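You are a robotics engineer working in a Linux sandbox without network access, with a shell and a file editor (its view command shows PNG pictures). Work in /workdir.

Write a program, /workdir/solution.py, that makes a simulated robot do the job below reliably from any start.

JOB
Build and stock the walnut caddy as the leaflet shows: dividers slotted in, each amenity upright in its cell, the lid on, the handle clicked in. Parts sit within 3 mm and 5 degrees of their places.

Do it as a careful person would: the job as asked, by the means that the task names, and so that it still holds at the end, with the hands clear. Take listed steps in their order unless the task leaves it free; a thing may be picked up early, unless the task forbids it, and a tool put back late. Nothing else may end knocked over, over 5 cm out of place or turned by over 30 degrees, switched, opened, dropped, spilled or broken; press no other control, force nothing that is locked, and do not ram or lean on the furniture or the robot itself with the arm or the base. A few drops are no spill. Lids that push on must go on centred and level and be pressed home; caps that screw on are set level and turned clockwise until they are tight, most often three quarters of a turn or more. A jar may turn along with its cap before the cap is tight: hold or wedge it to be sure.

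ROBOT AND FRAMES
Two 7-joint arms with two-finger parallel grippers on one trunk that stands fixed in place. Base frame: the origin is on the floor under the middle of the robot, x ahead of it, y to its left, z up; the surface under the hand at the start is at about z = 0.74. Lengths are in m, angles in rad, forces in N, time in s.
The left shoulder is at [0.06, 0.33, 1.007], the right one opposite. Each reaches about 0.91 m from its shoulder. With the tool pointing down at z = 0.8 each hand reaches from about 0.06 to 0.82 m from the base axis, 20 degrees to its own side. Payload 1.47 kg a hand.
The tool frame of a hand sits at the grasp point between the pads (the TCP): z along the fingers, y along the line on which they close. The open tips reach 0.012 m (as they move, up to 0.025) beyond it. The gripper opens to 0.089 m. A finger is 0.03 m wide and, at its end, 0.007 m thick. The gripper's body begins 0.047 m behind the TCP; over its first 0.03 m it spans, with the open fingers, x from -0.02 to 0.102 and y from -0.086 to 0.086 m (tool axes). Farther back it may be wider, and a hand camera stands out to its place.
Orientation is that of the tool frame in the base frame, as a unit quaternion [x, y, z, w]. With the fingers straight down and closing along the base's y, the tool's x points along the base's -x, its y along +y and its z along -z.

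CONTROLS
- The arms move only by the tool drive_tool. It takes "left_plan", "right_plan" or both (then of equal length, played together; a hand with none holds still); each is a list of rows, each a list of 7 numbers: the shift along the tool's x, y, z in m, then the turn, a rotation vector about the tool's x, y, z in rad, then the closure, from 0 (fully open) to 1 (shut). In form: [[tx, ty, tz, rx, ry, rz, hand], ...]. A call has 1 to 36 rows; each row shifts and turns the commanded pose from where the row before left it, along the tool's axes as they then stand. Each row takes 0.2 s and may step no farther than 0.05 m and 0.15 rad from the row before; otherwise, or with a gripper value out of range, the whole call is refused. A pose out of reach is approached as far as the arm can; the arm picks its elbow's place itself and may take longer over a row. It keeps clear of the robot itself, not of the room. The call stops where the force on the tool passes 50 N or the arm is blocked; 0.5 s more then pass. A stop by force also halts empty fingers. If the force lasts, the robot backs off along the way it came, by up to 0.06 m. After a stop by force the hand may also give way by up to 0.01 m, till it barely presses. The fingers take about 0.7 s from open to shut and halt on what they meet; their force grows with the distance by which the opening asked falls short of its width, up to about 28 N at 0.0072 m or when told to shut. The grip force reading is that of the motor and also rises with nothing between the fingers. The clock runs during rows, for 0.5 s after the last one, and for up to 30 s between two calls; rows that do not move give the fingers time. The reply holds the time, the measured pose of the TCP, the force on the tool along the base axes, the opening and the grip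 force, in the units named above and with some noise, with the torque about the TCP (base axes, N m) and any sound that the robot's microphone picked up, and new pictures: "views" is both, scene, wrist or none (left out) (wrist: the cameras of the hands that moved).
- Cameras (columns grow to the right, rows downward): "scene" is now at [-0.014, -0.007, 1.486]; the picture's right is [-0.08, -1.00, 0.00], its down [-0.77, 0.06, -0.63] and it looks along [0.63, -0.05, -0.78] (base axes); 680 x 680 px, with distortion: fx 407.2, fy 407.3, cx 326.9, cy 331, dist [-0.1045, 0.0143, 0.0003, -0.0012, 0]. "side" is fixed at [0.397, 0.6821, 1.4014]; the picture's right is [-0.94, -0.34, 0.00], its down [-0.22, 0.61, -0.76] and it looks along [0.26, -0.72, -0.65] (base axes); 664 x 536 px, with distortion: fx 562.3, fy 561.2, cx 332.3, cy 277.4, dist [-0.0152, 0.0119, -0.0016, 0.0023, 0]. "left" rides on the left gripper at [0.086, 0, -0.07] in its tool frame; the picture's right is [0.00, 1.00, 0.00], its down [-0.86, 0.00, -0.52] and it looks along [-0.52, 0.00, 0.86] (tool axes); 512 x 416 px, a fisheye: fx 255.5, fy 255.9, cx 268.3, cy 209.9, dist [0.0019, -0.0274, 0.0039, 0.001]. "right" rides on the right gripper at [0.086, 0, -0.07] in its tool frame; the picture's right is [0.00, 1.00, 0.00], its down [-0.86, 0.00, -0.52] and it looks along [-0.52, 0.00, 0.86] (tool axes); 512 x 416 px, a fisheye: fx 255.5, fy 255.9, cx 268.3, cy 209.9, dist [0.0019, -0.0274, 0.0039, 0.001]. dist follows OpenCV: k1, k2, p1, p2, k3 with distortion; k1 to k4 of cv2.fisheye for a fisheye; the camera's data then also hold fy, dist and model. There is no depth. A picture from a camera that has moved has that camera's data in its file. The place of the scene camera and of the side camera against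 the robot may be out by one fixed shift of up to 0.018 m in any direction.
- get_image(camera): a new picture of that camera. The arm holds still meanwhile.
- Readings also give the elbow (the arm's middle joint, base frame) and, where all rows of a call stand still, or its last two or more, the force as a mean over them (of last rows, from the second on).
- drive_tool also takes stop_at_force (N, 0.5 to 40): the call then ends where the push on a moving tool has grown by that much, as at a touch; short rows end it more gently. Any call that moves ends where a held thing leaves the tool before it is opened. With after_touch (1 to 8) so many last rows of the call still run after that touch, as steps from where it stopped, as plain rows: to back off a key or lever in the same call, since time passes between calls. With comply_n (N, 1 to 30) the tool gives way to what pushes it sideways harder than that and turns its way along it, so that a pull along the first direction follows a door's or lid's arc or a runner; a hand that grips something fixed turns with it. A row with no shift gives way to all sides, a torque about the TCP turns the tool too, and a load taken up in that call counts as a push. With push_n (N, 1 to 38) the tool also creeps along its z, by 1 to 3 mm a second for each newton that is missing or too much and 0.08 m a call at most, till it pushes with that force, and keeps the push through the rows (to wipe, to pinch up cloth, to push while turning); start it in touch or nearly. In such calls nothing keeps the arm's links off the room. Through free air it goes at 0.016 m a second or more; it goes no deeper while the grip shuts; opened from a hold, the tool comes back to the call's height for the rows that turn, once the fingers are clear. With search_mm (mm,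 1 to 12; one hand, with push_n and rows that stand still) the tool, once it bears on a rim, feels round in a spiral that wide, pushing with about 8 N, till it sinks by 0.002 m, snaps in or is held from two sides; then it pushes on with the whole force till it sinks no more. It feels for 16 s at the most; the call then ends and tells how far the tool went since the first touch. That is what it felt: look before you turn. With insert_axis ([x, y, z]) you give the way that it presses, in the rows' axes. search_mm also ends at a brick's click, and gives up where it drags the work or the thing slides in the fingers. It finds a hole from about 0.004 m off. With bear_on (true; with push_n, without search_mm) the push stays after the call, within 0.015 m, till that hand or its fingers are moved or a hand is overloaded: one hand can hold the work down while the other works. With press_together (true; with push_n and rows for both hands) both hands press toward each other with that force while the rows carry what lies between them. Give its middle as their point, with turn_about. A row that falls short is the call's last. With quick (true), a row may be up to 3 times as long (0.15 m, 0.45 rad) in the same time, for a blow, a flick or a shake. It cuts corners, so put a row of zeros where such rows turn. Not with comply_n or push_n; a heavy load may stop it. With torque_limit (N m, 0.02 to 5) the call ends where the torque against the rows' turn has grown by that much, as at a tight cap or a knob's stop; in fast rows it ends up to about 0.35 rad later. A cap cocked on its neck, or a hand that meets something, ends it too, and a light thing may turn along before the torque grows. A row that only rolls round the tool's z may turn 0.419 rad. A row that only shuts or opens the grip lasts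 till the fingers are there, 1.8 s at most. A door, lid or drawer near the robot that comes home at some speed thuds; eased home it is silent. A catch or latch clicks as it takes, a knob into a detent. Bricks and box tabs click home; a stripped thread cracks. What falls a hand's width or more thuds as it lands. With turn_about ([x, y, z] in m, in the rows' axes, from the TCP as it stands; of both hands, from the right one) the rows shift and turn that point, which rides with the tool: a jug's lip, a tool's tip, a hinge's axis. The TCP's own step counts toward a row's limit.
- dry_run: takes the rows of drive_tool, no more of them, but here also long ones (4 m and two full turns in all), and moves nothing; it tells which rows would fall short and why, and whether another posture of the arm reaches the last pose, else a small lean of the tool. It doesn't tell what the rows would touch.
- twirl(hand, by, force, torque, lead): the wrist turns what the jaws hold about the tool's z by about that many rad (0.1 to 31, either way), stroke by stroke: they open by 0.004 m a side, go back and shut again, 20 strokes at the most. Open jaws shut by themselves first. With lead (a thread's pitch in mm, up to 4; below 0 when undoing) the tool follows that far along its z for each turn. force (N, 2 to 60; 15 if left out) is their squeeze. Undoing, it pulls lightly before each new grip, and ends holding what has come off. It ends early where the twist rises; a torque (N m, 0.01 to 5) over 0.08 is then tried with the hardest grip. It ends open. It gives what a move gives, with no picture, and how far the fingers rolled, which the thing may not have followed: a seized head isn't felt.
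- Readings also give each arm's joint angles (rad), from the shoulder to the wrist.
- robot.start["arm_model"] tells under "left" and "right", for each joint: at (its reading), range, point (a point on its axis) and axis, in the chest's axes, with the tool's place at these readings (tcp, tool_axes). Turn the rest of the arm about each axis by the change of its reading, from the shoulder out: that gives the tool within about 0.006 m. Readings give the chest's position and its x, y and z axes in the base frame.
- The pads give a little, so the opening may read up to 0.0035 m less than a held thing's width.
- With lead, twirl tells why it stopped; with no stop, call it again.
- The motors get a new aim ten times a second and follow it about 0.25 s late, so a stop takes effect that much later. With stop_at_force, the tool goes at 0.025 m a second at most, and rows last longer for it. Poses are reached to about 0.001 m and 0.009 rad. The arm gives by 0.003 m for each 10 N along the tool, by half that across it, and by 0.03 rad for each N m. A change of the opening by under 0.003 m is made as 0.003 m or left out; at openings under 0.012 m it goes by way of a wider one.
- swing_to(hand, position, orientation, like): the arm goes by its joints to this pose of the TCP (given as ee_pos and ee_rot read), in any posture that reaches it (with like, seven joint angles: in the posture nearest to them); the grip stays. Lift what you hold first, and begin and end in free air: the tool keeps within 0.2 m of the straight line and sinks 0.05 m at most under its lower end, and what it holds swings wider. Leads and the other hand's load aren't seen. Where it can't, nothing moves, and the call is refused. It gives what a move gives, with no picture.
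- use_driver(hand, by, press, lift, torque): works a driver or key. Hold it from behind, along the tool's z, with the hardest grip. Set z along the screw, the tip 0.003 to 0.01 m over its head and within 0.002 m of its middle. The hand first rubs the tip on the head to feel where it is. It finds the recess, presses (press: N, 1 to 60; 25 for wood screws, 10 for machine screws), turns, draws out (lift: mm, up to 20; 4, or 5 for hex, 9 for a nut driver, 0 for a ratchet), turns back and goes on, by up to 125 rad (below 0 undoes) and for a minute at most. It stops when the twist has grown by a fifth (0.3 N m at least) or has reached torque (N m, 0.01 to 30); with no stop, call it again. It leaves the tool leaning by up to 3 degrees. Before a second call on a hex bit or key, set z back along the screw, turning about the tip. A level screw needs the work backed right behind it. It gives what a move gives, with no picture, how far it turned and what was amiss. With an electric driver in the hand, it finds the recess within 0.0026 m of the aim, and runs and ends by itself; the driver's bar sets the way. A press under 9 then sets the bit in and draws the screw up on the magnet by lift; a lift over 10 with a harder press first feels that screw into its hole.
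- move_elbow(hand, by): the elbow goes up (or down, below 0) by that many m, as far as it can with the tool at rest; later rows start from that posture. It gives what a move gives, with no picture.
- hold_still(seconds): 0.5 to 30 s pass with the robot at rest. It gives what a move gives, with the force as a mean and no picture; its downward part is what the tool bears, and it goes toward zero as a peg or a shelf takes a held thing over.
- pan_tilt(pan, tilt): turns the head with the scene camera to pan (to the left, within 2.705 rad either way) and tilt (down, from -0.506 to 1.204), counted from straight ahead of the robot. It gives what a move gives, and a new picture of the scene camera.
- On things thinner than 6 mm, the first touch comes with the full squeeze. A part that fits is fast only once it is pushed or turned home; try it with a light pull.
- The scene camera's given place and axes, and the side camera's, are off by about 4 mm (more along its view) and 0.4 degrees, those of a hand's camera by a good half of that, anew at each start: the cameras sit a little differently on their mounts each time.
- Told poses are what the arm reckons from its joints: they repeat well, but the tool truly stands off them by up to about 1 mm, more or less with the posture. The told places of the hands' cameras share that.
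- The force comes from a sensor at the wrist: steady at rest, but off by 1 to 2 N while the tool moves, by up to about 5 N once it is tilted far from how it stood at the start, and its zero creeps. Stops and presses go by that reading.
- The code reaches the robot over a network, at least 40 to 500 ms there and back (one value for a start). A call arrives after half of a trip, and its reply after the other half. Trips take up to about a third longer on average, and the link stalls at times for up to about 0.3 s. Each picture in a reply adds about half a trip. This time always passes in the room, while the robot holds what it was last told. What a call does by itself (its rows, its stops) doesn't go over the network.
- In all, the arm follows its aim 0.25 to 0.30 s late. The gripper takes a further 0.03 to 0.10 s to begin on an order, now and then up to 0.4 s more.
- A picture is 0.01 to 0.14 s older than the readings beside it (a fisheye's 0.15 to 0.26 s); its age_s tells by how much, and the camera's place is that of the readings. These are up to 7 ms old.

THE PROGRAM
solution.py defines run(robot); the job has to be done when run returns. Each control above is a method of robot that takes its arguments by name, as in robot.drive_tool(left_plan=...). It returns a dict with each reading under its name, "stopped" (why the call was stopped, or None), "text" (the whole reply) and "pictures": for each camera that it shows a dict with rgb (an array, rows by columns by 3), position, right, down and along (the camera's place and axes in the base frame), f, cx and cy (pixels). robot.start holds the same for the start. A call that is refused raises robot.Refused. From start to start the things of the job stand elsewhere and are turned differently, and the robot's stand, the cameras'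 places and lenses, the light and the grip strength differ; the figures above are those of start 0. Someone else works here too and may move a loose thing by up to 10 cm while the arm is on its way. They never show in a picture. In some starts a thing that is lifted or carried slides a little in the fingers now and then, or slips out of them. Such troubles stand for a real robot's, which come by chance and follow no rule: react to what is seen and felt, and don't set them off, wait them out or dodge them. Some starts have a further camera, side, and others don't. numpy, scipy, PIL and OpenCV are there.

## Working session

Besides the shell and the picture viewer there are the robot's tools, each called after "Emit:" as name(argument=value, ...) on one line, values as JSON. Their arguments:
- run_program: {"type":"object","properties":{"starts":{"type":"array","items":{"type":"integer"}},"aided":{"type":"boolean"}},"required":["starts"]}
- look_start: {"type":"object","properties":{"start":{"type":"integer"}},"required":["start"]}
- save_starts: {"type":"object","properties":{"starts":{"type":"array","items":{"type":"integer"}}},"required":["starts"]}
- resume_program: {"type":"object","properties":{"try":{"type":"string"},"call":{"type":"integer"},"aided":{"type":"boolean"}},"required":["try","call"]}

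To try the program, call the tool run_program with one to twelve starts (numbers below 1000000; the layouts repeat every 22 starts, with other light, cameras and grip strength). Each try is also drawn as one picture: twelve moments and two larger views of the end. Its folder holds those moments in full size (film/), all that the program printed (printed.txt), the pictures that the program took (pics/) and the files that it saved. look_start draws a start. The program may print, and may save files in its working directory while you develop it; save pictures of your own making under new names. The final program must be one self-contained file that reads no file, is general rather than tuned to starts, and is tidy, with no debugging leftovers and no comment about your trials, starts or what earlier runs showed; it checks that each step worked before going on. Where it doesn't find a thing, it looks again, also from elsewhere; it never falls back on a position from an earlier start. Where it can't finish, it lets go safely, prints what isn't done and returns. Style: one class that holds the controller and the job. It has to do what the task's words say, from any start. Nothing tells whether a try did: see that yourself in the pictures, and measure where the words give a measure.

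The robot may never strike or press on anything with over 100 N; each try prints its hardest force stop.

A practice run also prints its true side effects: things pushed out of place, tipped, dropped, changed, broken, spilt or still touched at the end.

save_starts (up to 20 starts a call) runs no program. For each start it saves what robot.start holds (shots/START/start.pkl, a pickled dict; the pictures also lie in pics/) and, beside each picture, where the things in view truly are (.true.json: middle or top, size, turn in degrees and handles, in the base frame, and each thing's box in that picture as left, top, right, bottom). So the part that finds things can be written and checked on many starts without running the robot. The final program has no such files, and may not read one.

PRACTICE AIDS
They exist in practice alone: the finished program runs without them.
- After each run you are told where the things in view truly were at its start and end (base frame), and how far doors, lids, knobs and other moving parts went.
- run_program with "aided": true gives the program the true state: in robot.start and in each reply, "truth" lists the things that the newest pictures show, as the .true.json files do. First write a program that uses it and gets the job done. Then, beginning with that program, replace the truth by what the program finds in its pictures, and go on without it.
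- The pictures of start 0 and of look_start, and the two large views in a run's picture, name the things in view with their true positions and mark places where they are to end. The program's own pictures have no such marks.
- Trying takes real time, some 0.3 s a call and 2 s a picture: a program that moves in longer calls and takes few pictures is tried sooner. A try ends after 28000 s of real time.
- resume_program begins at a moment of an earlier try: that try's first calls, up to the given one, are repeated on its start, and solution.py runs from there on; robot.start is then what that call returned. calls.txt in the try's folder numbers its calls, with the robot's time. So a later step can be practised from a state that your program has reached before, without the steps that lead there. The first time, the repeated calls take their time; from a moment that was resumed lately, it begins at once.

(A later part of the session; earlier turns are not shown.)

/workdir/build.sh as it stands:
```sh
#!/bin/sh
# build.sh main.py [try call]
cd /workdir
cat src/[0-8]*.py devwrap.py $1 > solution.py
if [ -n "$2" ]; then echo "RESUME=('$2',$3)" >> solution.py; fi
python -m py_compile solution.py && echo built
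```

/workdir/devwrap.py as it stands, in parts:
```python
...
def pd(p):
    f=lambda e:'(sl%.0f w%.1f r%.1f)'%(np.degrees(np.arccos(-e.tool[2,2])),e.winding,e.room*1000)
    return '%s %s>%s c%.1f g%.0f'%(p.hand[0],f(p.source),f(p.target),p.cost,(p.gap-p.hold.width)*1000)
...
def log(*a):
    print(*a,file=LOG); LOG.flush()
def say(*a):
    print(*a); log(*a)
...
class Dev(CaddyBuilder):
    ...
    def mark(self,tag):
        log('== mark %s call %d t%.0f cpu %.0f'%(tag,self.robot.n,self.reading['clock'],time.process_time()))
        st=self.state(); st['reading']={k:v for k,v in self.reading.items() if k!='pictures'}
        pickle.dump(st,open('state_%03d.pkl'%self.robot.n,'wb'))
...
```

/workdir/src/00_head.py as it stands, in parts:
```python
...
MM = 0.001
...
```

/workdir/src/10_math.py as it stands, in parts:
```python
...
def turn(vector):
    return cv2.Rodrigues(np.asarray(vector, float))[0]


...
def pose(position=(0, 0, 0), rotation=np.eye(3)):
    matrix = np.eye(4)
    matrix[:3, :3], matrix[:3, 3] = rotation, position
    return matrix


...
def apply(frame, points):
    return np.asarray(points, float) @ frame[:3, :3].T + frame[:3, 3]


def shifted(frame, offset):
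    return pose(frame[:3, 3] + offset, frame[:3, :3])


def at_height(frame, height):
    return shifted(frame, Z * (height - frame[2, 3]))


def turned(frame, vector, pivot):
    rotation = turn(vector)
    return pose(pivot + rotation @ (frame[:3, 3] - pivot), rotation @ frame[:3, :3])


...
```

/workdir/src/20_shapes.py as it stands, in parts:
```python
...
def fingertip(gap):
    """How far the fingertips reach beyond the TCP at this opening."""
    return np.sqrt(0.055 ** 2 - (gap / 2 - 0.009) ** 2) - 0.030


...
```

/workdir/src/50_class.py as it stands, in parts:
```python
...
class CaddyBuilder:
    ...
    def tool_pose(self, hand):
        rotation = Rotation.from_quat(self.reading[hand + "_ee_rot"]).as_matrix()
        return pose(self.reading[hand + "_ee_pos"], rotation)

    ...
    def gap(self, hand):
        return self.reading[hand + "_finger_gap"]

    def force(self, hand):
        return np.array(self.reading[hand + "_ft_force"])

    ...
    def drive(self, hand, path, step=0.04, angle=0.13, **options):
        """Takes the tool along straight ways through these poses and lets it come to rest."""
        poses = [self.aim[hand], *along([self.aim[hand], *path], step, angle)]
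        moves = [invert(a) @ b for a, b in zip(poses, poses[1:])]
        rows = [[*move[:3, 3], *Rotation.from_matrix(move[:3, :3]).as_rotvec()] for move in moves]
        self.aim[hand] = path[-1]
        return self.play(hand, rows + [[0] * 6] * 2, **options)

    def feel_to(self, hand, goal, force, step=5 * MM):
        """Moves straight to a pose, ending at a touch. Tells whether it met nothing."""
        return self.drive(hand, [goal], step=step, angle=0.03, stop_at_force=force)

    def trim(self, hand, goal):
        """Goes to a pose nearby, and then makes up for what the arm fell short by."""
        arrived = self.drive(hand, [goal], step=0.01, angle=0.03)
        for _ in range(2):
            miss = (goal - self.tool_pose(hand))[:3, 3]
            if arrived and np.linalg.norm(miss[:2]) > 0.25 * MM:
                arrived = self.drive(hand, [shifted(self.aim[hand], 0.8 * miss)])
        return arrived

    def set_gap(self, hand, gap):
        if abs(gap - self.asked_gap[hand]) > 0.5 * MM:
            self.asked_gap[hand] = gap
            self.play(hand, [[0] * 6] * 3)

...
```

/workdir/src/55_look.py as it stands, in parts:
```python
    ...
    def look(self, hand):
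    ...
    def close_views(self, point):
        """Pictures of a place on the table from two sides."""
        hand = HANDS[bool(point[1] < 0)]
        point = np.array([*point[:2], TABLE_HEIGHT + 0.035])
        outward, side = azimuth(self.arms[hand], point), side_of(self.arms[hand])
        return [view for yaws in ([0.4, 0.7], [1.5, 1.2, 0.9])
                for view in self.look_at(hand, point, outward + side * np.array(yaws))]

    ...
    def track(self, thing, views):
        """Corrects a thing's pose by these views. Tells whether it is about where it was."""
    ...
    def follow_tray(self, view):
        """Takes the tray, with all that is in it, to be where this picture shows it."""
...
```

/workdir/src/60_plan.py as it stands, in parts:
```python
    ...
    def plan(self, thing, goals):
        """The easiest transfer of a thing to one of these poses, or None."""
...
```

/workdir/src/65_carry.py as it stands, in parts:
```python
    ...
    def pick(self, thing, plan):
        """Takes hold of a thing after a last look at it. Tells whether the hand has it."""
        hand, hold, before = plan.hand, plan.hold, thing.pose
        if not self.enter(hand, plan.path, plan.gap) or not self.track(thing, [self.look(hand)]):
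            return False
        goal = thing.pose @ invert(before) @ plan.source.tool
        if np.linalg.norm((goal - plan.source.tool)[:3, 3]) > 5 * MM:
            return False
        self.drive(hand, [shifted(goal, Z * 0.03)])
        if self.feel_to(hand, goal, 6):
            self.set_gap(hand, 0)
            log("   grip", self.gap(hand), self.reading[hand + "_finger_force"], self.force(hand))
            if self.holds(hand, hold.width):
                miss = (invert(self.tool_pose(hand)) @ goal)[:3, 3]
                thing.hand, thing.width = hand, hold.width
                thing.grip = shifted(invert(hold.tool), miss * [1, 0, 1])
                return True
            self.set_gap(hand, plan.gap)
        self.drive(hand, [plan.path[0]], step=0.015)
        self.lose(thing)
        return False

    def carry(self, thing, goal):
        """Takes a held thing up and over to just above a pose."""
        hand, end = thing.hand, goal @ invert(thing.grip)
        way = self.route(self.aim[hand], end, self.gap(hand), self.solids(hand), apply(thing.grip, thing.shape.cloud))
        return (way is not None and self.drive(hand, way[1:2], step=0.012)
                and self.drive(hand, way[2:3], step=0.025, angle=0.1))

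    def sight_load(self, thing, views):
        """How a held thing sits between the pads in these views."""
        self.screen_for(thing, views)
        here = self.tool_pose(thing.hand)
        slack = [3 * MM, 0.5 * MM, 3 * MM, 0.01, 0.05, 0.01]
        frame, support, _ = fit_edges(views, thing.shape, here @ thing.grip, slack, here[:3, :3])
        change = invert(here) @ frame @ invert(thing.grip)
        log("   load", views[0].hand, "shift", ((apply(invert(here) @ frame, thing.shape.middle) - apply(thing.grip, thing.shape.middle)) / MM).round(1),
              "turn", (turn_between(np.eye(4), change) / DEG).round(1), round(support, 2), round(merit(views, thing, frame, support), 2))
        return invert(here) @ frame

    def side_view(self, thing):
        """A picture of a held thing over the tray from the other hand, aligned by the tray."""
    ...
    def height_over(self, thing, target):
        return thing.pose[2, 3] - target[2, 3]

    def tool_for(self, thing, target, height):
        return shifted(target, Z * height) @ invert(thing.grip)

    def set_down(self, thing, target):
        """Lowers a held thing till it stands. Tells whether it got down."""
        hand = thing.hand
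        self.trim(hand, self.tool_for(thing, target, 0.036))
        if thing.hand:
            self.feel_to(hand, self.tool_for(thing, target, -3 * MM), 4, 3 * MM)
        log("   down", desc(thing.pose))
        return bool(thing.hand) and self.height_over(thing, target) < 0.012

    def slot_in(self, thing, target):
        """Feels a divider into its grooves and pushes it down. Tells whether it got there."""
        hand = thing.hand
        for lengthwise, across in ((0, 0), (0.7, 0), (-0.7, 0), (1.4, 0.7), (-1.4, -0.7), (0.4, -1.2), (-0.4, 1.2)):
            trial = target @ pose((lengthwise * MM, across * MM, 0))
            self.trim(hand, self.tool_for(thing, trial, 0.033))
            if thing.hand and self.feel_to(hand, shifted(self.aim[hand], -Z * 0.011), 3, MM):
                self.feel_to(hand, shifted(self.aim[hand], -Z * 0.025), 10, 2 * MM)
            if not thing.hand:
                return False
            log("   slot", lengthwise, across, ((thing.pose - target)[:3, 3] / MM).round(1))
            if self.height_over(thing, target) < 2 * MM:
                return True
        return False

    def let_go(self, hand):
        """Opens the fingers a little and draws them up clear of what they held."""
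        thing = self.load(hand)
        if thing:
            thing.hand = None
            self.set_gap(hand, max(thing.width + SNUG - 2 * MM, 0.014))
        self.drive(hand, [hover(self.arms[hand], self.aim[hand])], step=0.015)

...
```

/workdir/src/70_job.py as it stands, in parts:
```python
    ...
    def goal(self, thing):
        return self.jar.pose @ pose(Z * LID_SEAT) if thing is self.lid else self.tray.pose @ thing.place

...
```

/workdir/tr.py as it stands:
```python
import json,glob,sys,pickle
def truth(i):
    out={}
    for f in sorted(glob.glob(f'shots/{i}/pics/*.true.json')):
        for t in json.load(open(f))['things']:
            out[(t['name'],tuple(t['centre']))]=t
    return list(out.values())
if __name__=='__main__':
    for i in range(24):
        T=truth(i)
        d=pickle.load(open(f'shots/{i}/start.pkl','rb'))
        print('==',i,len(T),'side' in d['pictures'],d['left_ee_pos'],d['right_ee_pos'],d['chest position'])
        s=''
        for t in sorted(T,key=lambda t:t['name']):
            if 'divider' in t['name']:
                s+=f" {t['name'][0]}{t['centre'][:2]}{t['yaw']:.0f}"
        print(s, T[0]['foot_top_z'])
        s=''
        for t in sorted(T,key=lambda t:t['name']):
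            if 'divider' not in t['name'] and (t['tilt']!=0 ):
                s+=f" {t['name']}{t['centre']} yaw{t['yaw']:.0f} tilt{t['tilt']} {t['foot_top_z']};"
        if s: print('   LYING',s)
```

View /workdir/runs/013_start9/film.png

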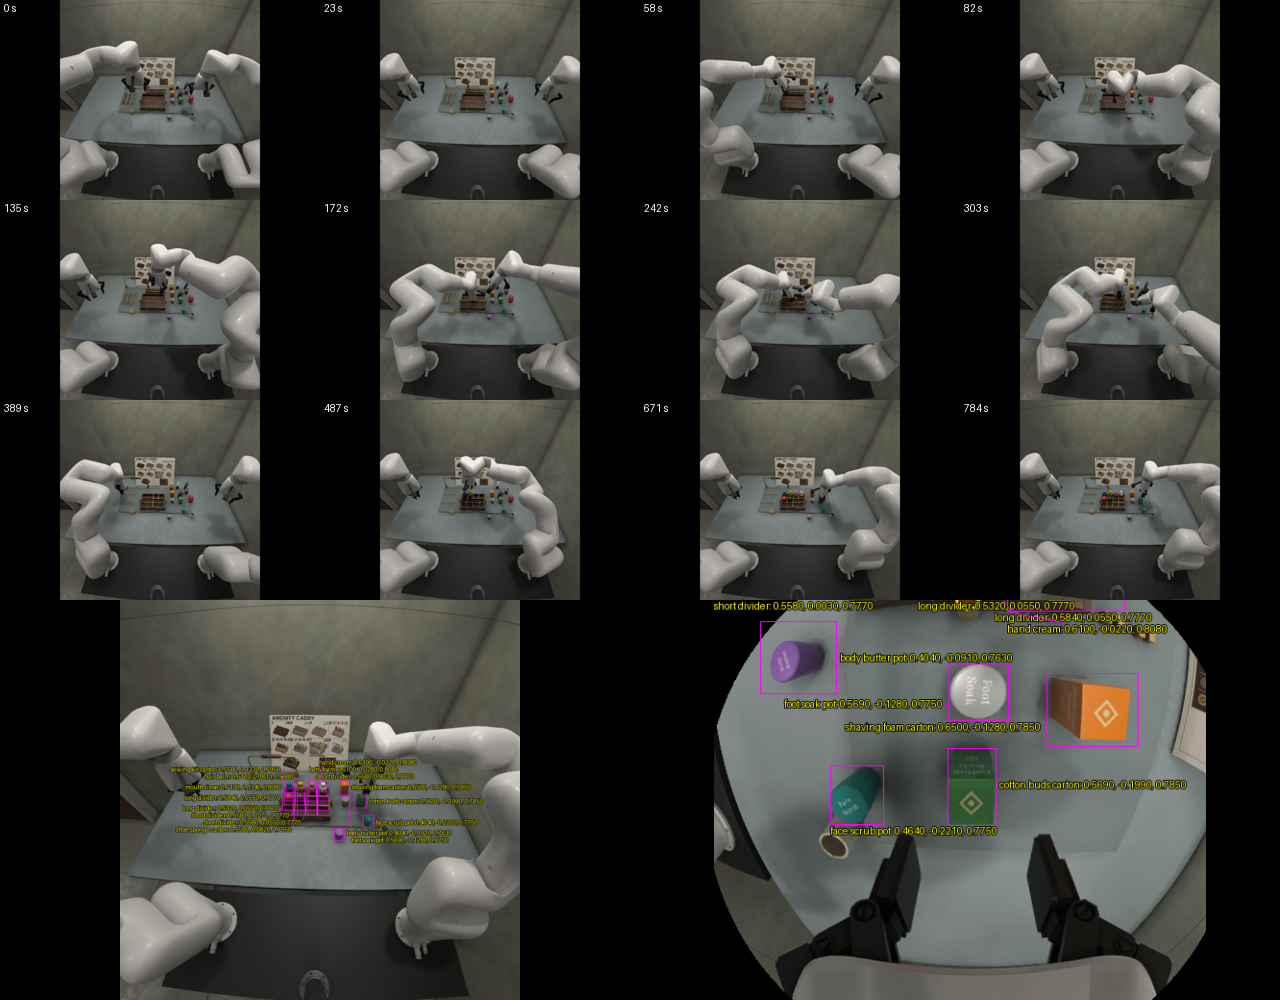

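```bash
cd /workdir; python - <<'EOF'
from tr import truth
for i in (0,9,4):
  for t in truth(i):
    if 'carton' in t['name'] or 'pot' in t['name']: print(i,{k:v for k,v in t.items() if k not in('box',)})
EOF
grep -n "gap 0.03" runs/013_start9/log.txt | cut -c1-200 | head -30; cat runs/013_start9/printed.txt | tail -5; tail -5 runs/013_start9/calls.txt
```

```text
0 {'name': 'sewing kit carton', 'centre': [0.569, -0.272, 0.785], 'size': [0.036, 0.036, 0.066], 'yaw': -97.0, 'tilt': 0, 'foot_top_z': [0.752, 0.818]}
0 {'name': 'shoe sponge carton', 'centre': [0.65, -0.2, 0.785], 'size': [0.036, 0.036, 0.066], 'yaw': -92.0, 'tilt': 0, 'foot_top_z': [0.752, 0.818]}
0 {'name': 'cotton buds carton', 'centre': [0.569, -0.2, 0.785], 'size': [0.036, 0.036, 0.066], 'yaw': -87.0, 'tilt': 0, 'foot_top_z': [0.752, 0.818]}
0 {'name': 'shaving foam carton', 'centre': [0.65, -0.128, 0.785], 'size': [0.036, 0.036, 0.066], 'yaw': -82.0, 'tilt': 0, 'foot_top_z': [0.752, 0.818]}
0 {'name': 'face scrub pot', 'centre': [0.509, -0.252, 0.775], 'size': [0.038, 0.038, 0.046], 'yaw': -52.0, 'tilt': 0, 'foot_top_z': [0.752, 0.798]}
0 {'name': 'body butter pot', 'centre': [0.428, -0.223, 0.763], 'size': [0.038, 0.038, 0.046], 'yaw': -104.0, 'tilt': 0, 'foot_top_z': [0.74, 0.786]}
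0 {'name': 'foot soak pot', 'centre': [0.569, -0.128, 0.775], 'size': [0.038, 0.038, 0.046], 'yaw': -90.0, 'tilt': 0, 'foot_top_z': [0.752, 0.798]}
9 {'name': 'sewing kit carton', 'centre': [0.585, -0.303, 0.785], 'size': [0.036, 0.036, 0.066], 'yaw': 178.0, 'tilt': 0, 'foot_top_z': [0.752, 0.818]}
9 {'name': 'shoe sponge carton', 'centre': [0.631, -0.209, 0.785], 'size': [0.036, 0.036, 0.066], 'yaw': -43.0, 'tilt': 0, 'foot_top_z': [0.752, 0.818]}
9 {'name': 'cotton buds carton', 'centre': [0.569, -0.2, 0.785], 'size': [0.036, 0.036, 0.066], 'yaw': -87.0, 'tilt': 0, 'foot_top_z': [0.752, 0.818]}
9 {'name': 'shaving foam carton', 'centre': [0.65, -0.128, 0.785], 'size': [0.036, 0.036, 0.066], 'yaw': -82.0, 'tilt': 0, 'foot_top_z': [0.752, 0.818]}
9 {'name': 'face scrub pot', 'centre': [0.464, -0.221, 0.775], 'size': [0.038, 0.038, 0.046], 'yaw': 30.0, 'tilt': 0, 'foot_top_z': [0.752, 0.798]}
9 {'name': 'body butter pot', 'centre': [0.404, -0.091, 0.763], 'size': [0.038, 0.038, 0.046], 'yaw': 111.0, 'tilt': 0, 'foot_top_z': [0.74, 0.786]}
9 {'name': 'foot soak pot', 'centre': [0.569, -0.128, 0.775], 'size': [0.038, 0.038, 0.046], 'yaw': -90.0, 'tilt': 0, 'foot_top_z': [0.752, 0.798]}
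4 {'name': 'sewing kit carton', 'centre': [0.569, -0.172, 0.785], 'size': [0.036, 0.036, 0.066], 'yaw': -97.0, 'tilt': 0, 'foot_top_z': [0.752, 0.818]}
4 {'name': 'shoe sponge carton', 'centre': [0.65, -0.1, 0.785], 'size': [0.036, 0.036, 0.066], 'yaw': -92.0, 'tilt': 0, 'foot_top_z': [0.752, 0.818]}
4 {'name': 'cotton buds carton', 'centre': [0.569, -0.1, 0.785], 'size': [0.036, 0.036, 0.066], 'yaw': -87.0, 'tilt': 0, 'foot_top_z': [0.752, 0.818]}
4 {'name': 'shaving foam carton', 'centre': [0.691, 0.293, 0.785], 'size': [0.036, 0.036, 0.066], 'yaw': 175.0, 'tilt': 0, 'foot_top_z': [0.752, 0.818]}
4 {'name': 'face scrub pot', 'centre': [0.511, -0.014, 0.775], 'size': [0.038, 0.038, 0.046], 'yaw': -9.0, 'tilt': 0, 'foot_top_z': [0.752, 0.798]}
4 {'name': 'body butter pot', 'centre': [0.404, -0.173, 0.763], 'size': [0.038, 0.038, 0.046], 'yaw': -62.0, 'tilt': 0, 'foot_top_z': [0.74, 0.786]}
4 {'name': 'foot soak pot', 'centre': [0.569, -0.028, 0.775], 'size': [0.038, 0.038, 0.046], 'yaw': -90.0, 'tilt': 0, 'foot_top_z': [0.752, 0.798]}
335:  #247 t558 drive r [0.5846, -0.304, 0.8305] e[-0.0 0.1 0.4|3 -4 2] F [-0.3, -0.1, 0.2] gap 0.0332 25.0   
337:  #248 t562 drive r [0.5844, -0.3041, 0.9508] e[-0.2 -0.0 0.7|3 -4 2] F [-0.2, 0.0, -0.1] gap 0.0332 24.8   
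338:  #249 t567 drive r [0.558, 0.1328, 0.9497] e[-0.0 0.5 -0.4|-2 -2 -3] F [0.0, -0.1, -0.2] gap 0.0332 25.0   
341:  #251 t570 drive r [0.5573, 0.1326, 0.8763] e[-1.0 0.5 -0.4|-2 -2 -2] F [-0.2, 0.0, 0.0] gap 0.0332 24.1   
342:  #252 t571 drive r [0.5587, 0.1324, 0.876] e[-0.3 0.7 -1.0|-2 -2 -2] F [-0.2, -0.3, 0.2] gap 0.0332 24.1   
343:  #253 t573 drive r [0.5584, 0.1315, 0.8771] e[-0.3 -0.0 -0.4|-2 -2 -2] F [-0.5, -0.4, -0.2] gap 0.0332 24.8   
344:  #254 t577 drive r [0.5589, 0.1321, 0.8406] e[0.6 -0.0 2.9|-2 -2 -2] F [-0.1, 0.2, 0.4] gap 0.0332 24.4 stopped in row 16 (right hand): the force on the tool changed by as much as was asked; the 
359:  #262 t593 drive r [0.6304, -0.21, 0.8301] e[0.1 -0.1 -0.4|3 -3 4] F [-0.4, 0.0, 0.7] gap 0.0328 27.9   
361:  #263 t597 drive r [0.6301, -0.21, 0.9498] e[-0.2 -0.1 -0.7|3 -3 4] F [0.0, 0.0, 0.1] gap 0.0328 28.0   
362:  #264 t600 drive r [0.5577, 0.0809, 0.9497] e[-0.6 0.4 -0.8|-3 -2 -3] F [0.0, -0.1, 0.0] gap 0.0328 27.9   
365:  #266 t604 drive r [0.558, 0.08, 0.8747] e[-0.4 0.3 -1.6|0 -2 -1] F [-0.2, -0.3, -0.1] gap 0.0328 27.9   
366:  #267 t605 drive r [0.5579, 0.0804, 0.8769] e[-0.9 0.9 -0.7|0 -2 -1] F [-0.3, -0.1, -0.1] gap 0.0328 27.7   
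367:  #268 t606 drive r [0.559, 0.0793, 0.8766] e[-0.2 0.4 -0.5|0 -2 -1] F [0.1, 0.0, 0.1] gap 0.0328 28.2   
368:  #269 t610 drive r [0.558, 0.0811, 0.8403] e[-0.4 1.4 3.0|0 -2 -1] F [-0.2, -0.2, 0.8] gap 0.0328 27.7 stopped in row 16 (right hand): the force on the tool changed by as much as was asked; the c
383:  #277 t625 drive r [0.5685, -0.2007, 0.8304] e[-0.3 0.1 0.3|1 0 3] F [-0.5, -0.3, 1.0] gap 0.0308 27.6  heard: crack 
396:  #288 t647 drive r [0.5712, -0.2009, 0.8302] e[0.3 -0.2 -0.1|-1 0 -3] F [-0.3, -0.1, 0.1] gap 0.0308 27.4   
409:  #299 t669 drive r [0.5667, -0.2017, 0.8307] e[0.1 -0.8 0.4|-2 -4 -1] F [-0.2, -0.3, 0.1] gap 0.0308 27.8   
422:  #310 t692 drive r [0.5665, -0.201, 0.8302] e[-0.1 -0.1 -0.1|-1 -1 -3] F [-0.4, -0.1, 0.3] gap 0.0308 27.4   
435:  #321 t714 drive r [0.5662, -0.2005, 0.8304] e[0.1 0.3 0.0|-1 -2 -7] F [-0.2, 0.2, 0.4] gap 0.0308 27.8   
448:  #332 t736 drive r [0.5712, -0.2003, 0.83] e[0.5 -0.1 -0.4|1 2 -2] F [-0.2, -0.2, 0.4] gap 0.0308 28.1   
461:  #343 t758 drive r [0.5666, -0.1997, 0.8302] e[0.2 0.7 -0.3|4 -1 -6] F [-0.2, 0.3, 0.3] gap 0.0308 28.1   
474:  #354 t780 drive r [0.571, -0.1997, 0.8298] e[0.2 0.5 -0.6|1 -3 -4] F [-0.2, 0.1, 0.5] gap 0.0312 28.1   
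bath foam True
hand cream True
sewing kit True
shoe sponge True
cotton buds False
352 775.9 s drive_tool
353 778.5 s drive_tool
354 780.4 s drive_tool
355 782.0 s drive_tool
356 784.0 s drive_tool
```

```bash
cd /workdir; sed -n '/mark stock/,/mark long divider call 87/p' runs/013_start9/log.txt | cut -c1-130 | tail -32;  sed -n '/mark long divider call 107/,/mark short divider call 139/p' runs/013_start9/log.txt | cut -c1-130 | tail -28
```

```text
   tray left [0.5578 0.0549 0.7516] tilt 0.0 az -81 yaw -0.0 0.87
  #66 t163 swing r [0.4982, -0.0724, 1.0303]  F [0.1, 0.5, 0.1] gap 0.0888 0.1   
  #67 t165 drive r [0.4982, -0.0722, 1.0202] e[-0.1 -0.3 0.2|-1 -4 -2] F [0.5, -0.2, 0.1] gap 0.0888 0.1   
   tray right [0.5584 0.0548 0.7514] tilt 0.0 az -82 yaw -0.2 0.84
   load right shift [-0.7 -0.1 -1. ] turn [ 0.1 -1.  -0.1] 0.7 0.98
  #69 t167 drive l [0.5313, 0.0547, 0.831] e[-0.5 0.3 -0.2|3 -2 1] F [0.2, -0.1, 0.0] gap 0.004 26.2   
  #70 t168 drive l [0.5325, 0.0546, 0.8321] e[0.4 0.4 0.7|3 -2 1] F [0.3, 0.0, -0.4] gap 0.004 25.7   
  #71 t170 drive l [0.5316, 0.0546, 0.8311] e[0.1 0.6 0.4|3 -2 -0] F [0.7, 0.2, -0.4] gap 0.004 26.0   
  #72 t172 drive l [0.5319, 0.0546, 0.8264] e[0.4 0.6 6.7|2 -4 -0] F [0.8, 0.7, 0.6] gap 0.004 26.2 stopped in row 7 (left hand): 
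   slot 0 0 [ 0.3  0.3 28.2]
  #73 t173 drive l [0.5318, 0.0547, 0.8314] e[0.0 -0.4 0.2|2 8 -1] F [0.0, -0.3, 0.0] gap 0.004 25.8   
  #74 t175 drive l [0.5318, 0.0547, 0.8314] e[0.1 -0.7 0.3|2 8 -1] F [0.1, -0.2, 0.0] gap 0.004 25.8   
  #75 t176 drive l [0.5317, 0.0547, 0.8314] e[-0.0 -1.1 0.5|2 8 -1] F [0.0, -0.2, 0.1] gap 0.004 26.1   
  #76 t179 drive l [0.532, 0.055, 0.8254] e[0.3 -0.8 5.5|-2 6 2] F [0.2, 0.1, -0.2] gap 0.004 26.3 stopped in row 9 (left hand): t
   slot 0.7 0 [ 0.   0.5 27.2]
  #77 t180 drive l [0.531, 0.0537, 0.8315] e[-0.8 -0.0 0.3|1 -2 -0] F [0.4, 0.2, 0.1] gap 0.004 25.4   
  #78 t182 drive l [0.532, 0.0537, 0.8313] e[-0.4 -0.0 0.3|1 -2 -0] F [0.2, 0.3, -0.1] gap 0.004 26.1   
  #79 t184 drive l [0.5322, 0.0542, 0.8259] e[-0.2 0.5 5.9|-5 -2 2] F [0.1, 0.3, 0.1] gap 0.004 26.0 stopped in row 8 (left hand):
   slot -0.7 0 [ 0.5 -0.4 27.7]
  #80 t185 drive l [0.5305, 0.0556, 0.8319] e[-0.6 -0.2 0.7|3 0 -6] F [0.2, 0.1, -0.4] gap 0.004 26.2   
  #81 t187 drive l [0.5305, 0.0555, 0.8318] e[-1.0 -0.5 1.1|3 0 -6] F [0.0, 0.0, -0.4] gap 0.004 26.8   
  #82 t188 drive l [0.5314, 0.0555, 0.8306] e[-0.6 -0.7 0.4|3 -2 -6] F [0.0, -0.1, 0.0] gap 0.004 26.2   
  #83 t192 drive l [0.532, 0.0557, 0.8203] e[0.0 -0.5 1.1|3 0 -3] F [0.0, -0.6, 0.4] gap 0.004 26.6   
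  #84 t196 drive l [0.5322, 0.0549, 0.7991] e[0.2 -1.3 4.9|12 -2 -3] F [-2.1, 0.8, 6.5] gap 0.004 26.3   
   slot 1.4 0.7 [0.5 0.9 0.9]
  #85 t198 drive l [0.5322, 0.0551, 0.7991] e[0.2 -1.1 4.9|10 -1 -0] F [0.0, 0.3, 0.0] gap 0.014 0.0   
  #86 t200 drive l [0.5319, 0.0556, 0.8551] e[-0.1 -0.6 0.9|2 -1 -0] F [0.0, -0.1, -0.3] gap 0.014 0.0   
   tray left [0.5578 0.0550 0.7516] tilt 0.0 az -76 yaw -0.0 0.91
   track long divider [0.5323 0.0552 0.7616] tilt 0.7 az -95 yaw 89.9 1.06 moved [-0.1 -0.6 -0. ]
   misfit long divider 0.5 0.6
long divider True
== mark long divider call 87 t200 cpu 44
   load right shift [ 1.3 -0.  -0.1] turn [ 0.1 -0.1  0.1] 0.7 0.84
  #121 t284 drive l [0.5571, 0.002, 0.8359] e[-0.4 -1.1 1.6|7 3 -5] F [0.1, 0.4, -0.3] gap 0.004 25.8   
  #122 t285 drive l [0.5575, 0.0033, 0.8343] e[-0.4 -0.6 1.2|7 3 -1] F [-0.2, 0.0, 0.0] gap 0.004 25.6   
  #123 t287 drive l [0.5575, 0.0028, 0.8306] e[-0.4 -1.1 8.5|7 3 1] F [-0.8, 0.6, 0.3] gap 0.004 26.1 stopped in row 6 (left hand)
   slot 0 0 [-0.2 -0.  29.3]
  #124 t289 drive l [0.5572, 0.0031, 0.8339] e[0.4 0.0 -0.4|-3 -7 -9] F [-0.3, 0.5, -0.3] gap 0.004 25.9   
  #125 t290 drive l [0.5562, 0.0033, 0.8348] e[-0.3 0.3 0.1|-3 -7 -9] F [-0.1, 0.5, -0.4] gap 0.004 26.0   
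  #126 t292 drive l [0.5573, 0.003, 0.8346] e[0.2 0.2 0.3|-3 -7 -9] F [0.0, 0.3, -0.3] gap 0.004 25.4   
  #127 t294 drive l [0.5574, 0.0033, 0.8299] e[0.3 0.5 6.6|-3 -7 -9] F [-0.1, 0.2, -0.1] gap 0.004 25.8 stopped in row 7 (left han
   slot 0.7 0 [ 0.1  0.1 28.6]
  #128 t295 drive l [0.5576, 0.003, 0.834] e[-0.6 -0.1 -0.3|-3 1 1] F [0.2, 0.6, -0.2] gap 0.004 25.9   
  #129 t297 drive l [0.5588, 0.003, 0.834] e[0.1 -0.1 -0.6|-3 1 1] F [0.2, 0.3, -0.2] gap 0.004 25.9   
  #130 t298 drive l [0.5577, 0.0032, 0.8351] e[-0.6 0.0 0.2|-3 1 1] F [0.1, 0.2, -0.2] gap 0.004 25.8   
  #131 t300 drive l [0.5575, 0.0031, 0.8307] e[-0.8 -0.1 6.8|-3 3 1] F [-0.5, 0.9, 0.6] gap 0.004 25.8 stopped in row 8 (left hand
   slot -0.7 0 [-0.2 -0.1 29.4]
  #132 t302 drive l [0.5564, 0.0021, 0.8342] e[0.3 -0.3 -0.1|7 3 1] F [-0.1, 0.2, -0.2] gap 0.004 25.4   
  #133 t303 drive l [0.5564, 0.0021, 0.8341] e[0.5 -0.5 -0.4|7 3 1] F [-0.2, 0.2, -0.2] gap 0.004 25.5   
  #134 t305 drive l [0.5564, 0.0021, 0.8341] e[0.7 -0.7 -0.6|7 3 1] F [-0.1, 0.2, -0.3] gap 0.004 26.3   
  #135 t308 drive l [0.5565, 0.0027, 0.8239] e[0.8 -0.1 0.2|7 1 1] F [0.0, 0.5, -0.3] gap 0.004 25.4   
  #136 t312 drive l [0.5569, 0.0024, 0.8012] e[1.2 -0.4 2.5|7 -3 -1] F [-1.6, 1.7, 3.5] gap 0.004 26.1   
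   slot 1.4 0.7 [-0.5 -0.4 -0.1]
  #137 t314 drive l [0.5567, 0.0024, 0.8011] e[1.0 -0.4 2.4|7 -3 -1] F [-0.4, 0.3, -0.4] gap 0.014 0.0   
  #138 t316 drive l [0.5557, 0.0021, 0.8595] e[-0.0 -0.7 0.8|7 -3 -1] F [-0.2, 0.3, -0.5] gap 0.014 0.2   
   tray left [0.5580 0.0548 0.7519] tilt 0.1 az -30 yaw -0.0 0.85
   track short divider [0.5582 0.0029 0.7619] tilt 0.4 az -103 yaw 180.0 0.99 moved [0.6 0.2 0. ]
   misfit short divider 0.2 0.4
short divider True
== mark short divider call 139 t316 cpu 45
```

```bash
cd /workdir; python - <<'EOF'
p='src/50_class.py'; s=open(p).read()
a=s.index('    def trim(self'); b=s.index('    def set_gap(self')
s=s[:a]+s[b:]
open(p,'w').write(s)
p='src/65_carry.py'; s=open(p).read()
s=s.replace('''        self.trim(hand, self.tool_for(thing, target, 0.036))
        if thing.hand:
''','''        if self.drive(hand, [self.tool_for(thing, target, 0.036)], step=0.012):
''')
a=s.index('    def slot_in(self'); b=s.index('    def let_go(self')
s=s[:a]+'''    def slot_in(self, thing, target):
        """Dips one end of a divider into its groove, levels it and pushes it down."""
        hand, half = thing.hand, thing.shape.half[0]
        slope = 5 * MM / half
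        for across, way in ((0, 1), (0, -1), (1, 1), (-1, -1), (1, -1), (-1, 1)):
            trial = target @ pose((-1.3 * MM * way, across * MM, 0), turn(Y * slope * way))
            if self.drive(hand, [self.tool_for(thing, trial, 0.039)], step=0.01, angle=0.03) \\
                    and self.feel_to(hand, self.tool_for(thing, trial, 0.030), 3, MM):
                self.feel_to(hand, shifted(self.aim[hand], target[:3, 0] * way * 2.6 * MM), 3, 0.5 * MM)
                corner = apply(self.aim[hand] @ thing.grip, X * half * way)
                level = shifted(turned(self.aim[hand], -target[:3, 1] * slope * way, corner), -Z * 2 * MM)
                if thing.hand and self.feel_to(hand, level, 4, MM):
                    self.feel_to(hand, shifted(level, -Z * 0.027), 12, 2 * MM)
            if not thing.hand:
                return False
            log("   slot", across, way, ((thing.pose - target)[:3, 3] / MM).round(1))
            if self.height_over(thing, target) < 2 * MM:
                return True
        return False

'''+s[b:]
s=s.replace("self.set_gap(hand, 0)\n","self.set_gap(hand, thing.shape.squeeze)\n")
s=s.replace("slack = [3 * MM, 0.5 * MM, 3 * MM, 0.01, 0.05, 0.01]","slack = [3 * MM, 0.5 * MM, 3 * MM, 0.01, 0.05, 0.01] if thing is not self.handle else [3 * MM] * 3 + [0.04, 0.02, 0.01]")
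open(p,'w').write(s)
EOF
cat > m5.py <<'EOF'
def main(j):
    for t in j.things:
        for k in ('spot','width'): vars(t).setdefault(k,None)
        t.shape.squeeze=0
    say('t',time.time())
    for t,g in zip(j.amenities[4:8],(35.5,35,34.5,34)):
        t.shape.squeeze=g*MM
        p=j.plan(t,[t.pose]); p.direct=False; h=p.hand
        ok=j.pick(t,p); say(t.name,g,ok,j.gap(h),j.reading[h+'_finger_force'])
        if ok:
            j.drive(h,[shifted(j.aim[h],Z*0.04)],step=0.012); say('  up',j.gap(h),j.reading[h+'_finger_force'],j.force(h))
            j.sight_load(t,[j.look(h)])
            j.set_down(t,p.target.frame); j.let_go(h)
    j.mark('cartons')
    t=j.lid; h=None
    p=j.plan(t,[j.goal(t)]); p.direct=False; h=p.hand; log(pd(p))
    j.track(j.jar,j.close_views(j.jar.pose[:3,3]))
    p=j.plan(t,[j.goal(t)]); p.direct=False; h=p.hand; log(pd(p))
    if j.pick(t,p):
        j.carry(t,p.target.frame); v=j.look(h); j.sight_load(t,[v])
        j.set_down(t,p.target.frame); say('lid',(t.pose-p.target.frame)[:3,3]*1000)
        for f in (8,16):
            j.feel_to(h,shifted(j.aim[h],-Z*0.012),f,2*MM); say('lid',f,(t.pose-p.target.frame)[:3,3]*1000,j.force(h))
        j.let_go(h); j.look(h)
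        j.set_gap(h,0); top=j.goal(t)[2,3]+0.027
        g=at_height(j.aim[h],top+fingertip(0))
        j.drive(h,[shifted(g,Z*0.012)],step=0.012)
        for f in (3,20,36):
            j.feel_to(h,shifted(g,-Z*0.016),f,1.5*MM); say('press',f,(j.tool_pose(h)-g)[:3,3]*1000,j.force(h))
        j.drive(h,[shifted(g,Z*0.05)],step=0.012); j.look(h)
    j.mark('lid')
    t=j.handle; p=j.plan(t,[j.goal(t)]); h=p.hand; log(pd(p))
    if j.pick(t,p):
        j.sight_load(t,[j.look(h)])
        j.carry(t,p.target.frame); v=j.look(h); j.follow_tray(v); j.sight_load(t,[v])
        s=j.side_view(t); j.sight_load(t,s); t.grip=j.sight_load(t,s+[v]); j.target=p.target.frame
        j.mark('handle')
    say('t',time.time())
EOF
./build.sh m5.py 013_start9 55
```

```text
built
```

Emit:
resume_program(try="013_start9", call=55)

```text
start 9: the program ran to its end; ended at 285 s after 88 calls; force stops 0; side effects: caddy handle is still touched; picture: runs/014_start9/film.png
truly, at the start (base frame, m): long divider middle [0.68, 0.035, 0.767], turned -90.0 degrees; long divider middle [0.718, 0.035, 0.767], turned -90.0 degrees; short divider middle [0.605, 0.345, 0.767], turned 0.0 degrees; short divider middle [0.605, 0.3, 0.767], turned 0.0 degrees; short divider middle [0.605, 0.255, 0.767], turned 0.0 degrees; mouth rinse middle [0.759, -0.287, 0.798], turned 115.0 degrees; hair balm middle [0.731, -0.128, 0.798], turned -95.0 degrees; bath foam middle [0.684, -0.279, 0.798], turned 9.0 degrees; hand cream middle [0.755, -0.196, 0.798], turned 0.0 degrees; sewing kit carton middle [0.585, -0.303, 0.785], turned 178.0 degrees; shoe sponge carton middle [0.631, -0.209, 0.785], turned -43.0 degrees; cotton buds carton middle [0.569, -0.2, 0.785], turned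 -87.0 degrees; shaving foam carton middle [0.65, -0.128, 0.785], turned -82.0 degrees; face scrub pot middle [0.464, -0.221, 0.775], turned 30.0 degrees; body butter pot middle [0.404, -0.091, 0.763], turned 111.0 degrees; foot soak pot middle [0.569, -0.128, 0.775], turned -90.0 degrees
truly, at the end (base frame, m): long divider middle [0.68, 0.035, 0.767], turned -90.0 degrees; long divider middle [0.718, 0.035, 0.767], turned -90.0 degrees; short divider middle [0.605, 0.345, 0.767], turned 0.0 degrees; short divider middle [0.605, 0.3, 0.767], turned 0.0 degrees; short divider middle [0.605, 0.255, 0.767], turned 0.0 degrees; mouth rinse middle [0.759, -0.287, 0.798], turned 115.0 degrees; hair balm middle [0.731, -0.128, 0.798], turned -95.0 degrees; bath foam middle [0.684, -0.279, 0.798], turned 9.0 degrees; hand cream middle [0.755, -0.196, 0.798], turned 0.0 degrees; sewing kit carton middle [0.583, -0.352, 0.758], turned 177.0 degrees; shoe sponge carton middle [0.63, -0.208, 0.785], turned -43.0 degrees; cotton buds carton middle [0.57, -0.2, 0.785], turned -87.0 degrees; shaving foam carton middle [0.651, -0.129, 0.785], turned -82.0 degrees; face scrub pot middle [0.464, -0.221, 0.775], turned 30.0 degrees; body butter pot middle [0.404, -0.091, 0.763], turned 111.0 degrees; foot soak pot middle [0.569, -0.128, 0.775], turned -90.0 degrees
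t 1798869633.9780068
sewing kit 35.5 True 0.036 0.1
  up 0.036 0.0 [ 0.3 -0.2  0.1]
shoe sponge 35 True 0.036 2.7
  up 0.036 2.1 [ 0.2 -0.5 -0.2]
cotton buds 34.5 True 0.0356 2.3
  up 0.0356 2.2 [ 0.3 -0.3 -0.5]
shaving foam 34 True 0.0356 5.0
  up 0.0356 4.5 [ 0.4  0.  -0.4]
lid [ 0.6829  0.5498 -2.0338]
lid 8 [ 0.7829  0.8498 -2.1338] [0.  0.2 0. ]
lid 16 [ 1.7829  1.0498 -2.9338] [ 0.1 -0.8 -0.1]
press 3 [-1.2    -0.4    -2.5066] [ 0.3 -0.1  0.4]
press 20 [ 0.      0.2    -2.3066] [ 0.6 -0.5  0.6]
press 36 [ 2.5     0.2    -2.3066] [-9.7 -0.4 32.6]
t 1798869783.6618636
```

```bash
cd /workdir; cut -c1-210 runs/014_start9/log.txt | grep -v "swing" | sed 's/stopped in row.*asked;/STOP/' | tail -90
```

```text
   down [0.6302 -0.2091 0.7495] tilt 0.3 az 5 yaw -43.3
  #76 t144 drive r [0.6297, -0.2083, 0.8287] e[0.0 0.0 0.0|0 0 0] F [0.6, -0.3, 0.3] gap 0.0408 0.1   
  #77 t147 drive r [0.63, -0.2082, 0.8889] e[0.3 0.1 0.2|0 0 0] F [0.4, -0.1, 0.3] gap 0.0408 0.0   
  #78 t152 drive r [0.5693, -0.2015, 0.8905] e[0.2 -0.4 0.4|-3 0 1] F [0.8, -0.1, 0.1] gap 0.0576 0.1   
   track cotton buds [0.5684 -0.2008 0.7508] tilt 0.1 az 57 yaw 92.7 1.14 moved [-0.7  0.5 -0. ]
  #80 t154 drive r [0.5692, -0.201, 0.8605] e[0.7 -0.3 0.4|-1 5 2] F [0.3, -0.5, 0.1] gap 0.0576 0.0   
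  #81 t157 drive r [0.5685, -0.201, 0.8307] e[0.0 -0.3 0.6|-1 5 2] F [0.6, 0.1, 0.1] gap 0.0576 0.1   
  #82 t158 drive r [0.5685, -0.201, 0.8308] e[0.0 -0.3 0.7|-1 5 2] F [0.1, 0.4, 0.4] gap 0.0356 2.3   
   grip 0.0356 2.3 [0.1 0.4 0.4]
cotton buds 34.5 True 0.0356 2.3
  #83 t160 drive r [0.569, -0.2005, 0.8704] e[0.5 0.2 0.3|-1 5 0] F [0.3, -0.3, -0.5] gap 0.0356 2.2   
  up 0.0356 2.2 [ 0.3 -0.3 -0.5]
   load right shift [-0.5 -0.1  0.2] turn [ 0.2 -0.  -0.1] 0.72 1.01
  #85 t162 drive r [0.5692, -0.2015, 0.8671] e[0.1 -0.4 0.3|-0 -4 -3] F [0.5, 0.1, -0.1] gap 0.0356 2.6   
  #86 t166 drive r [0.57, -0.2006, 0.8305] e[0.9 0.5 2.7|2 -6 -1] F [0.2, 0.9, 3.0] gap 0.0356 2.4   
   down [0.5705 -0.2006 0.7505] tilt 0.3 az -178 yaw -176.6
  #87 t168 drive r [0.5697, -0.2009, 0.8279] e[0.6 0.2 0.1|1 4 -1] F [0.5, 0.1, 0.3] gap 0.0404 0.0   
  #88 t170 drive r [0.5692, -0.2011, 0.8876] e[0.1 0.0 -0.2|1 4 -1] F [0.3, -0.3, 0.3] gap 0.0404 0.0   
  #89 t174 drive r [0.6506, -0.13, 0.89] e[0.5 -0.4 -0.4|-1 2 2] F [0.1, -0.2, 0.2] gap 0.0576 0.1   
   track shaving foam [0.6499 -0.1290 0.7511] tilt 0.2 az 87 yaw 7.9 1.2 moved [-0.2  0.7 -0. ]
  #91 t176 drive r [0.65, -0.1293, 0.8604] e[0.1 -0.5 -0.0|2 -2 2] F [0.5, -0.1, 0.2] gap 0.0576 0.0   
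  #92 t179 drive r [0.6503, -0.1292, 0.8305] e[0.4 -0.4 0.1|2 -2 2] F [0.2, -0.1, 0.1] gap 0.0576 0.1   
  #93 t180 drive r [0.6502, -0.1292, 0.8306] e[0.3 -0.4 0.2|0 -0 2] F [0.2, -0.2, 0.4] gap 0.0356 5.0   
   grip 0.0356 5.0 [ 0.2 -0.2  0.4]
shaving foam 34 True 0.0356 5.0
  #94 t182 drive r [0.6502, -0.1293, 0.8703] e[0.3 -0.5 -0.1|2 -2 2] F [0.4, 0.0, -0.4] gap 0.0356 4.5   
  up 0.0356 4.5 [ 0.4  0.  -0.4]
   load right shift [-0.6 -0.1  0.9] turn [-0.1  0.   0.1] 0.71 1.15
  #96 t184 drive r [0.6505, -0.1302, 0.8665] e[0.3 -0.1 -0.1|1 -2 1] F [0.1, -0.3, -0.4] gap 0.0356 4.9   
  #97 t188 drive r [0.651, -0.1301, 0.8304] e[0.8 -0.0 2.8|1 -2 1] F [0.3, -0.4, 0.5] gap 0.0356 5.0 STOP the commanded pose now
   down [0.6511 -0.1298 0.7509] tilt 0.1 az 139 yaw -82.5
  #98 t190 drive r [0.651, -0.13, 0.8303] e[0.0 0.1 -0.1|0 0 0] F [0.0, 0.1, 0.0] gap 0.0412 0.1   
  #99 t192 drive r [0.6511, -0.1299, 0.8905] e[0.1 0.2 0.1|0 0 0] F [0.4, 0.0, -0.1] gap 0.0412 0.0   
== mark cartons call 99 t192 cpu 2
r (sl0 w0.7 r14.2)>(sl0 w0.6 r9.0) c0.1 g22
  #100 t195 drive r [0.5717, -0.157, 1.0294] e[0.0 -0.1 -0.6|0 0 0] F [0.1, 0.1, 0.1] gap 0.0412 0.0   
  #102 t200 drive r [0.4018, -0.2811, 0.888] e[-0.3 -0.1 0.6|1 -1 -4] F [0.4, -0.1, 0.4] gap 0.0888 0.0   
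  #104 t203 drive r [0.4361, -0.2758, 1.0299] e[-0.2 0.3 -0.1|1 -1 -4] F [0.4, -0.3, 0.4] gap 0.0888 0.1   
  #106 t208 drive r [0.4176, -0.2669, 0.8879] e[-0.3 -0.3 0.5|-1 1 4] F [0.5, 0.0, 0.2] gap 0.0888 0.1   
   track cream jar [0.4218 -0.2863 0.7395] tilt 0.0 az 142 yaw 0.0 1.12 moved [0.  0.4 0.7]
r (sl0 w0.7 r14.2)>(sl0 w0.6 r9.0) c0.1 g22
  #108 t213 drive r [0.4563, 0.236, 0.8508] e[0.1 0.4 0.2|2 -2 -1] F [0.3, -0.2, 0.1] gap 0.0356 0.1   
   track lid [0.4566 0.2351 0.7516] tilt 0.0 az -92 yaw 0.0 1.04 moved [ 0.4 -0.5  0. ]
  #110 t215 drive r [0.4564, 0.2353, 0.8212] e[-0.2 0.2 0.6|2 -4 -1] F [0.1, 0.1, 0.3] gap 0.0356 0.0   
  #111 t218 drive r [0.4564, 0.2353, 0.7909] e[-0.2 0.2 0.3|2 -4 -1] F [0.2, -0.4, -0.1] gap 0.0356 0.1   
  #112 t219 drive r [0.4564, 0.2353, 0.7911] e[-0.2 0.2 0.5|2 -4 -1] F [0.5, -0.5, -0.1] gap 0.0148 28.1   
   grip 0.0148 28.1 [ 0.5 -0.5 -0.1]
  #113 t222 drive r [0.4566, 0.2354, 0.8508] e[-0.0 0.3 0.2|2 -4 -1] F [0.1, -0.2, 0.0] gap 0.0148 27.9   
  #114 t227 drive r [0.4212, -0.2859, 0.8507] e[-0.4 0.3 0.1|2 -2 2] F [0.0, 0.0, 0.3] gap 0.0148 27.7   
   load right shift [-1.8  0.   1.5] turn [-0.  -0.4 -0. ] 0.43 0.81
  #116 t229 drive r [0.4222, -0.2858, 0.8541] e[0.6 0.4 0.1|2 -2 2] F [0.3, -0.4, -0.1] gap 0.0148 28.0   
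  #117 t233 drive r [0.4222, -0.2857, 0.816] e[0.6 0.5 1.0|2 -2 2] F [0.8, -0.3, 0.1] gap 0.0148 28.4 STOP the commanded pose no
   down [0.4224 -0.2857 0.7765] tilt 0.2 az -150 yaw -29.9
lid [ 0.6829  0.5498 -2.0338]
  #118 t234 drive r [0.4223, -0.2854, 0.8159] e[0.1 0.3 11.9|0 0 0] F [0.0, 0.2, 0.0] gap 0.0148 27.6 STOP the commanded pose now
lid 8 [ 0.7829  0.8498 -2.1338] [0.  0.2 0. ]
  #119 t236 drive r [0.4233, -0.2852, 0.8151] e[1.0 0.2 11.2|0 0 0] F [0.1, -0.8, -0.1] gap 0.0148 27.7 STOP the commanded pose n
lid 16 [ 1.7829  1.0498 -2.9338] [ 0.1 -0.8 -0.1]
  #120 t238 drive r [0.422, -0.2852, 0.8152] e[-1.3 0.0 0.1|0 0 0] F [0.2, -0.4, -0.2] gap 0.0184 0.0   
  #121 t240 drive r [0.4226, -0.2857, 0.8759] e[-0.7 -0.5 0.8|0 0 0] F [0.5, 0.2, 0.0] gap 0.0184 0.1   
  #123 t242 drive r [0.4225, -0.2857, 0.8757] e[-0.8 -0.5 0.6|0 0 0] F [0.4, 0.2, 0.0] gap 0.0 21.2   
  #124 t244 drive r [0.4223, -0.2864, 0.8427] e[-1.0 -1.2 0.9|0 0 0] F [0.2, -0.3, 0.3] gap 0.0 21.2   
  #125 t247 drive r [0.4221, -0.2856, 0.8273] e[-1.2 -0.4 13.5|0 0 0] F [0.3, -0.1, 0.4] gap 0.0 21.3 STOP the commanded pose no
press 3 [-1.2    -0.4    -2.5066] [ 0.3 -0.1  0.4]
  #126 t250 drive r [0.4233, -0.285, 0.8275] e[0.0 0.2 13.7|0 0 0] F [0.6, -0.5, 0.6] gap 0.0 21.0 STOP the commanded pose now li
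press 20 [ 0.      0.2    -2.3066] [ 0.6 -0.5  0.6]
  #127 t253 drive r [0.4258, -0.285, 0.8275] e[2.5 0.2 13.7|3 -5 2] F [-9.7, -0.4, 32.6] gap 0.0 22.5   
press 36 [ 2.5     0.2    -2.3066] [-9.7 -0.4 32.6]
  #128 t255 drive r [0.4218, -0.2858, 0.8789] e[-1.5 -0.6 -0.9|0 0 0] F [0.3, -0.7, 0.1] gap 0.0 21.2   
== mark lid call 129 t255 cpu 3
l (sl12 w1.7 r30.0)>(sl12 w2.1 r30.0) c0.6 g22
  #130 t258 drive r [0.4363, -0.284, 1.0291] e[-1.0 -0.5 -0.9|0 0 0] F [0.3, 0.0, -0.2] gap 0.0 21.2   
  #132 t265 drive l [0.7536, 0.2348, 0.9571] e[0.3 0.3 0.8|3 -0 -1] F [-0.1, 0.6, -0.2] gap 0.0404 0.0   
   track handle [0.7554 0.2342 0.7595] tilt 0.2 az -77 yaw 90.0 1.01 moved [ 0.2 -0.6 -0. ]
  #134 t266 drive l [0.7541, 0.2342, 0.9269] e[0.4 0.5 0.6|2 2 3] F [-0.3, 0.1, -0.2] gap 0.0404 0.0   
  #135 t269 drive l [0.7543, 0.2347, 0.897] e[0.6 1.0 0.7|2 -1 3] F [0.0, 0.3, 0.2] gap 0.0404 0.2   
  #136 t271 drive l [0.7543, 0.2347, 0.8971] e[0.6 1.0 0.8|2 -1 3] F [0.1, 0.2, 0.2] gap 0.0176 28.0   
   grip 0.0176 28.0 [0.1 0.2 0.2]
   load left shift [ 0.2 -0.  -0.6] turn [ 0.2 -0.1  0. ] 0.52 0.83
  #138 t274 drive l [0.7538, 0.2342, 0.9456] e[0.1 0.5 1.3|2 -1 3] F [-0.2, 0.3, -0.8] gap 0.0172 27.7   
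  #139 t277 drive l [0.5573, 0.0558, 0.9445] e[1.1 0.6 0.2|5 -2 -1] F [0.2, 0.3, -0.9] gap 0.0172 27.7   
   tray left [0.5579 0.0551 0.7517] tilt 0.0 az 131 yaw -0.1 0.85
   load left shift [-1.9  0.5 -0.1] turn [-0.6 -0.9  0.5] 0.64 0.76
  #142 t284 drive r [0.4297, -0.0737, 0.968] e[-0.3 0.4 -0.2|1 -0 2] F [0.2, 0.1, 0.3] gap 0.0888 0.1   
   tray right [0.5583 0.0545 0.7513] tilt 0.0 az 30 yaw -0.1 0.84
   load right shift [-0.1  0.7  0.3] turn [-0.3  0.3  0.2] 0.83 1.01
   load right shift [-0.5  0.2  0.4] turn [-0.1  0.   0.2] 0.75 0.96
== mark handle call 143 t284 cpu 4
t 1798869783.6618636
== end 143 284.3 3.560390011
```

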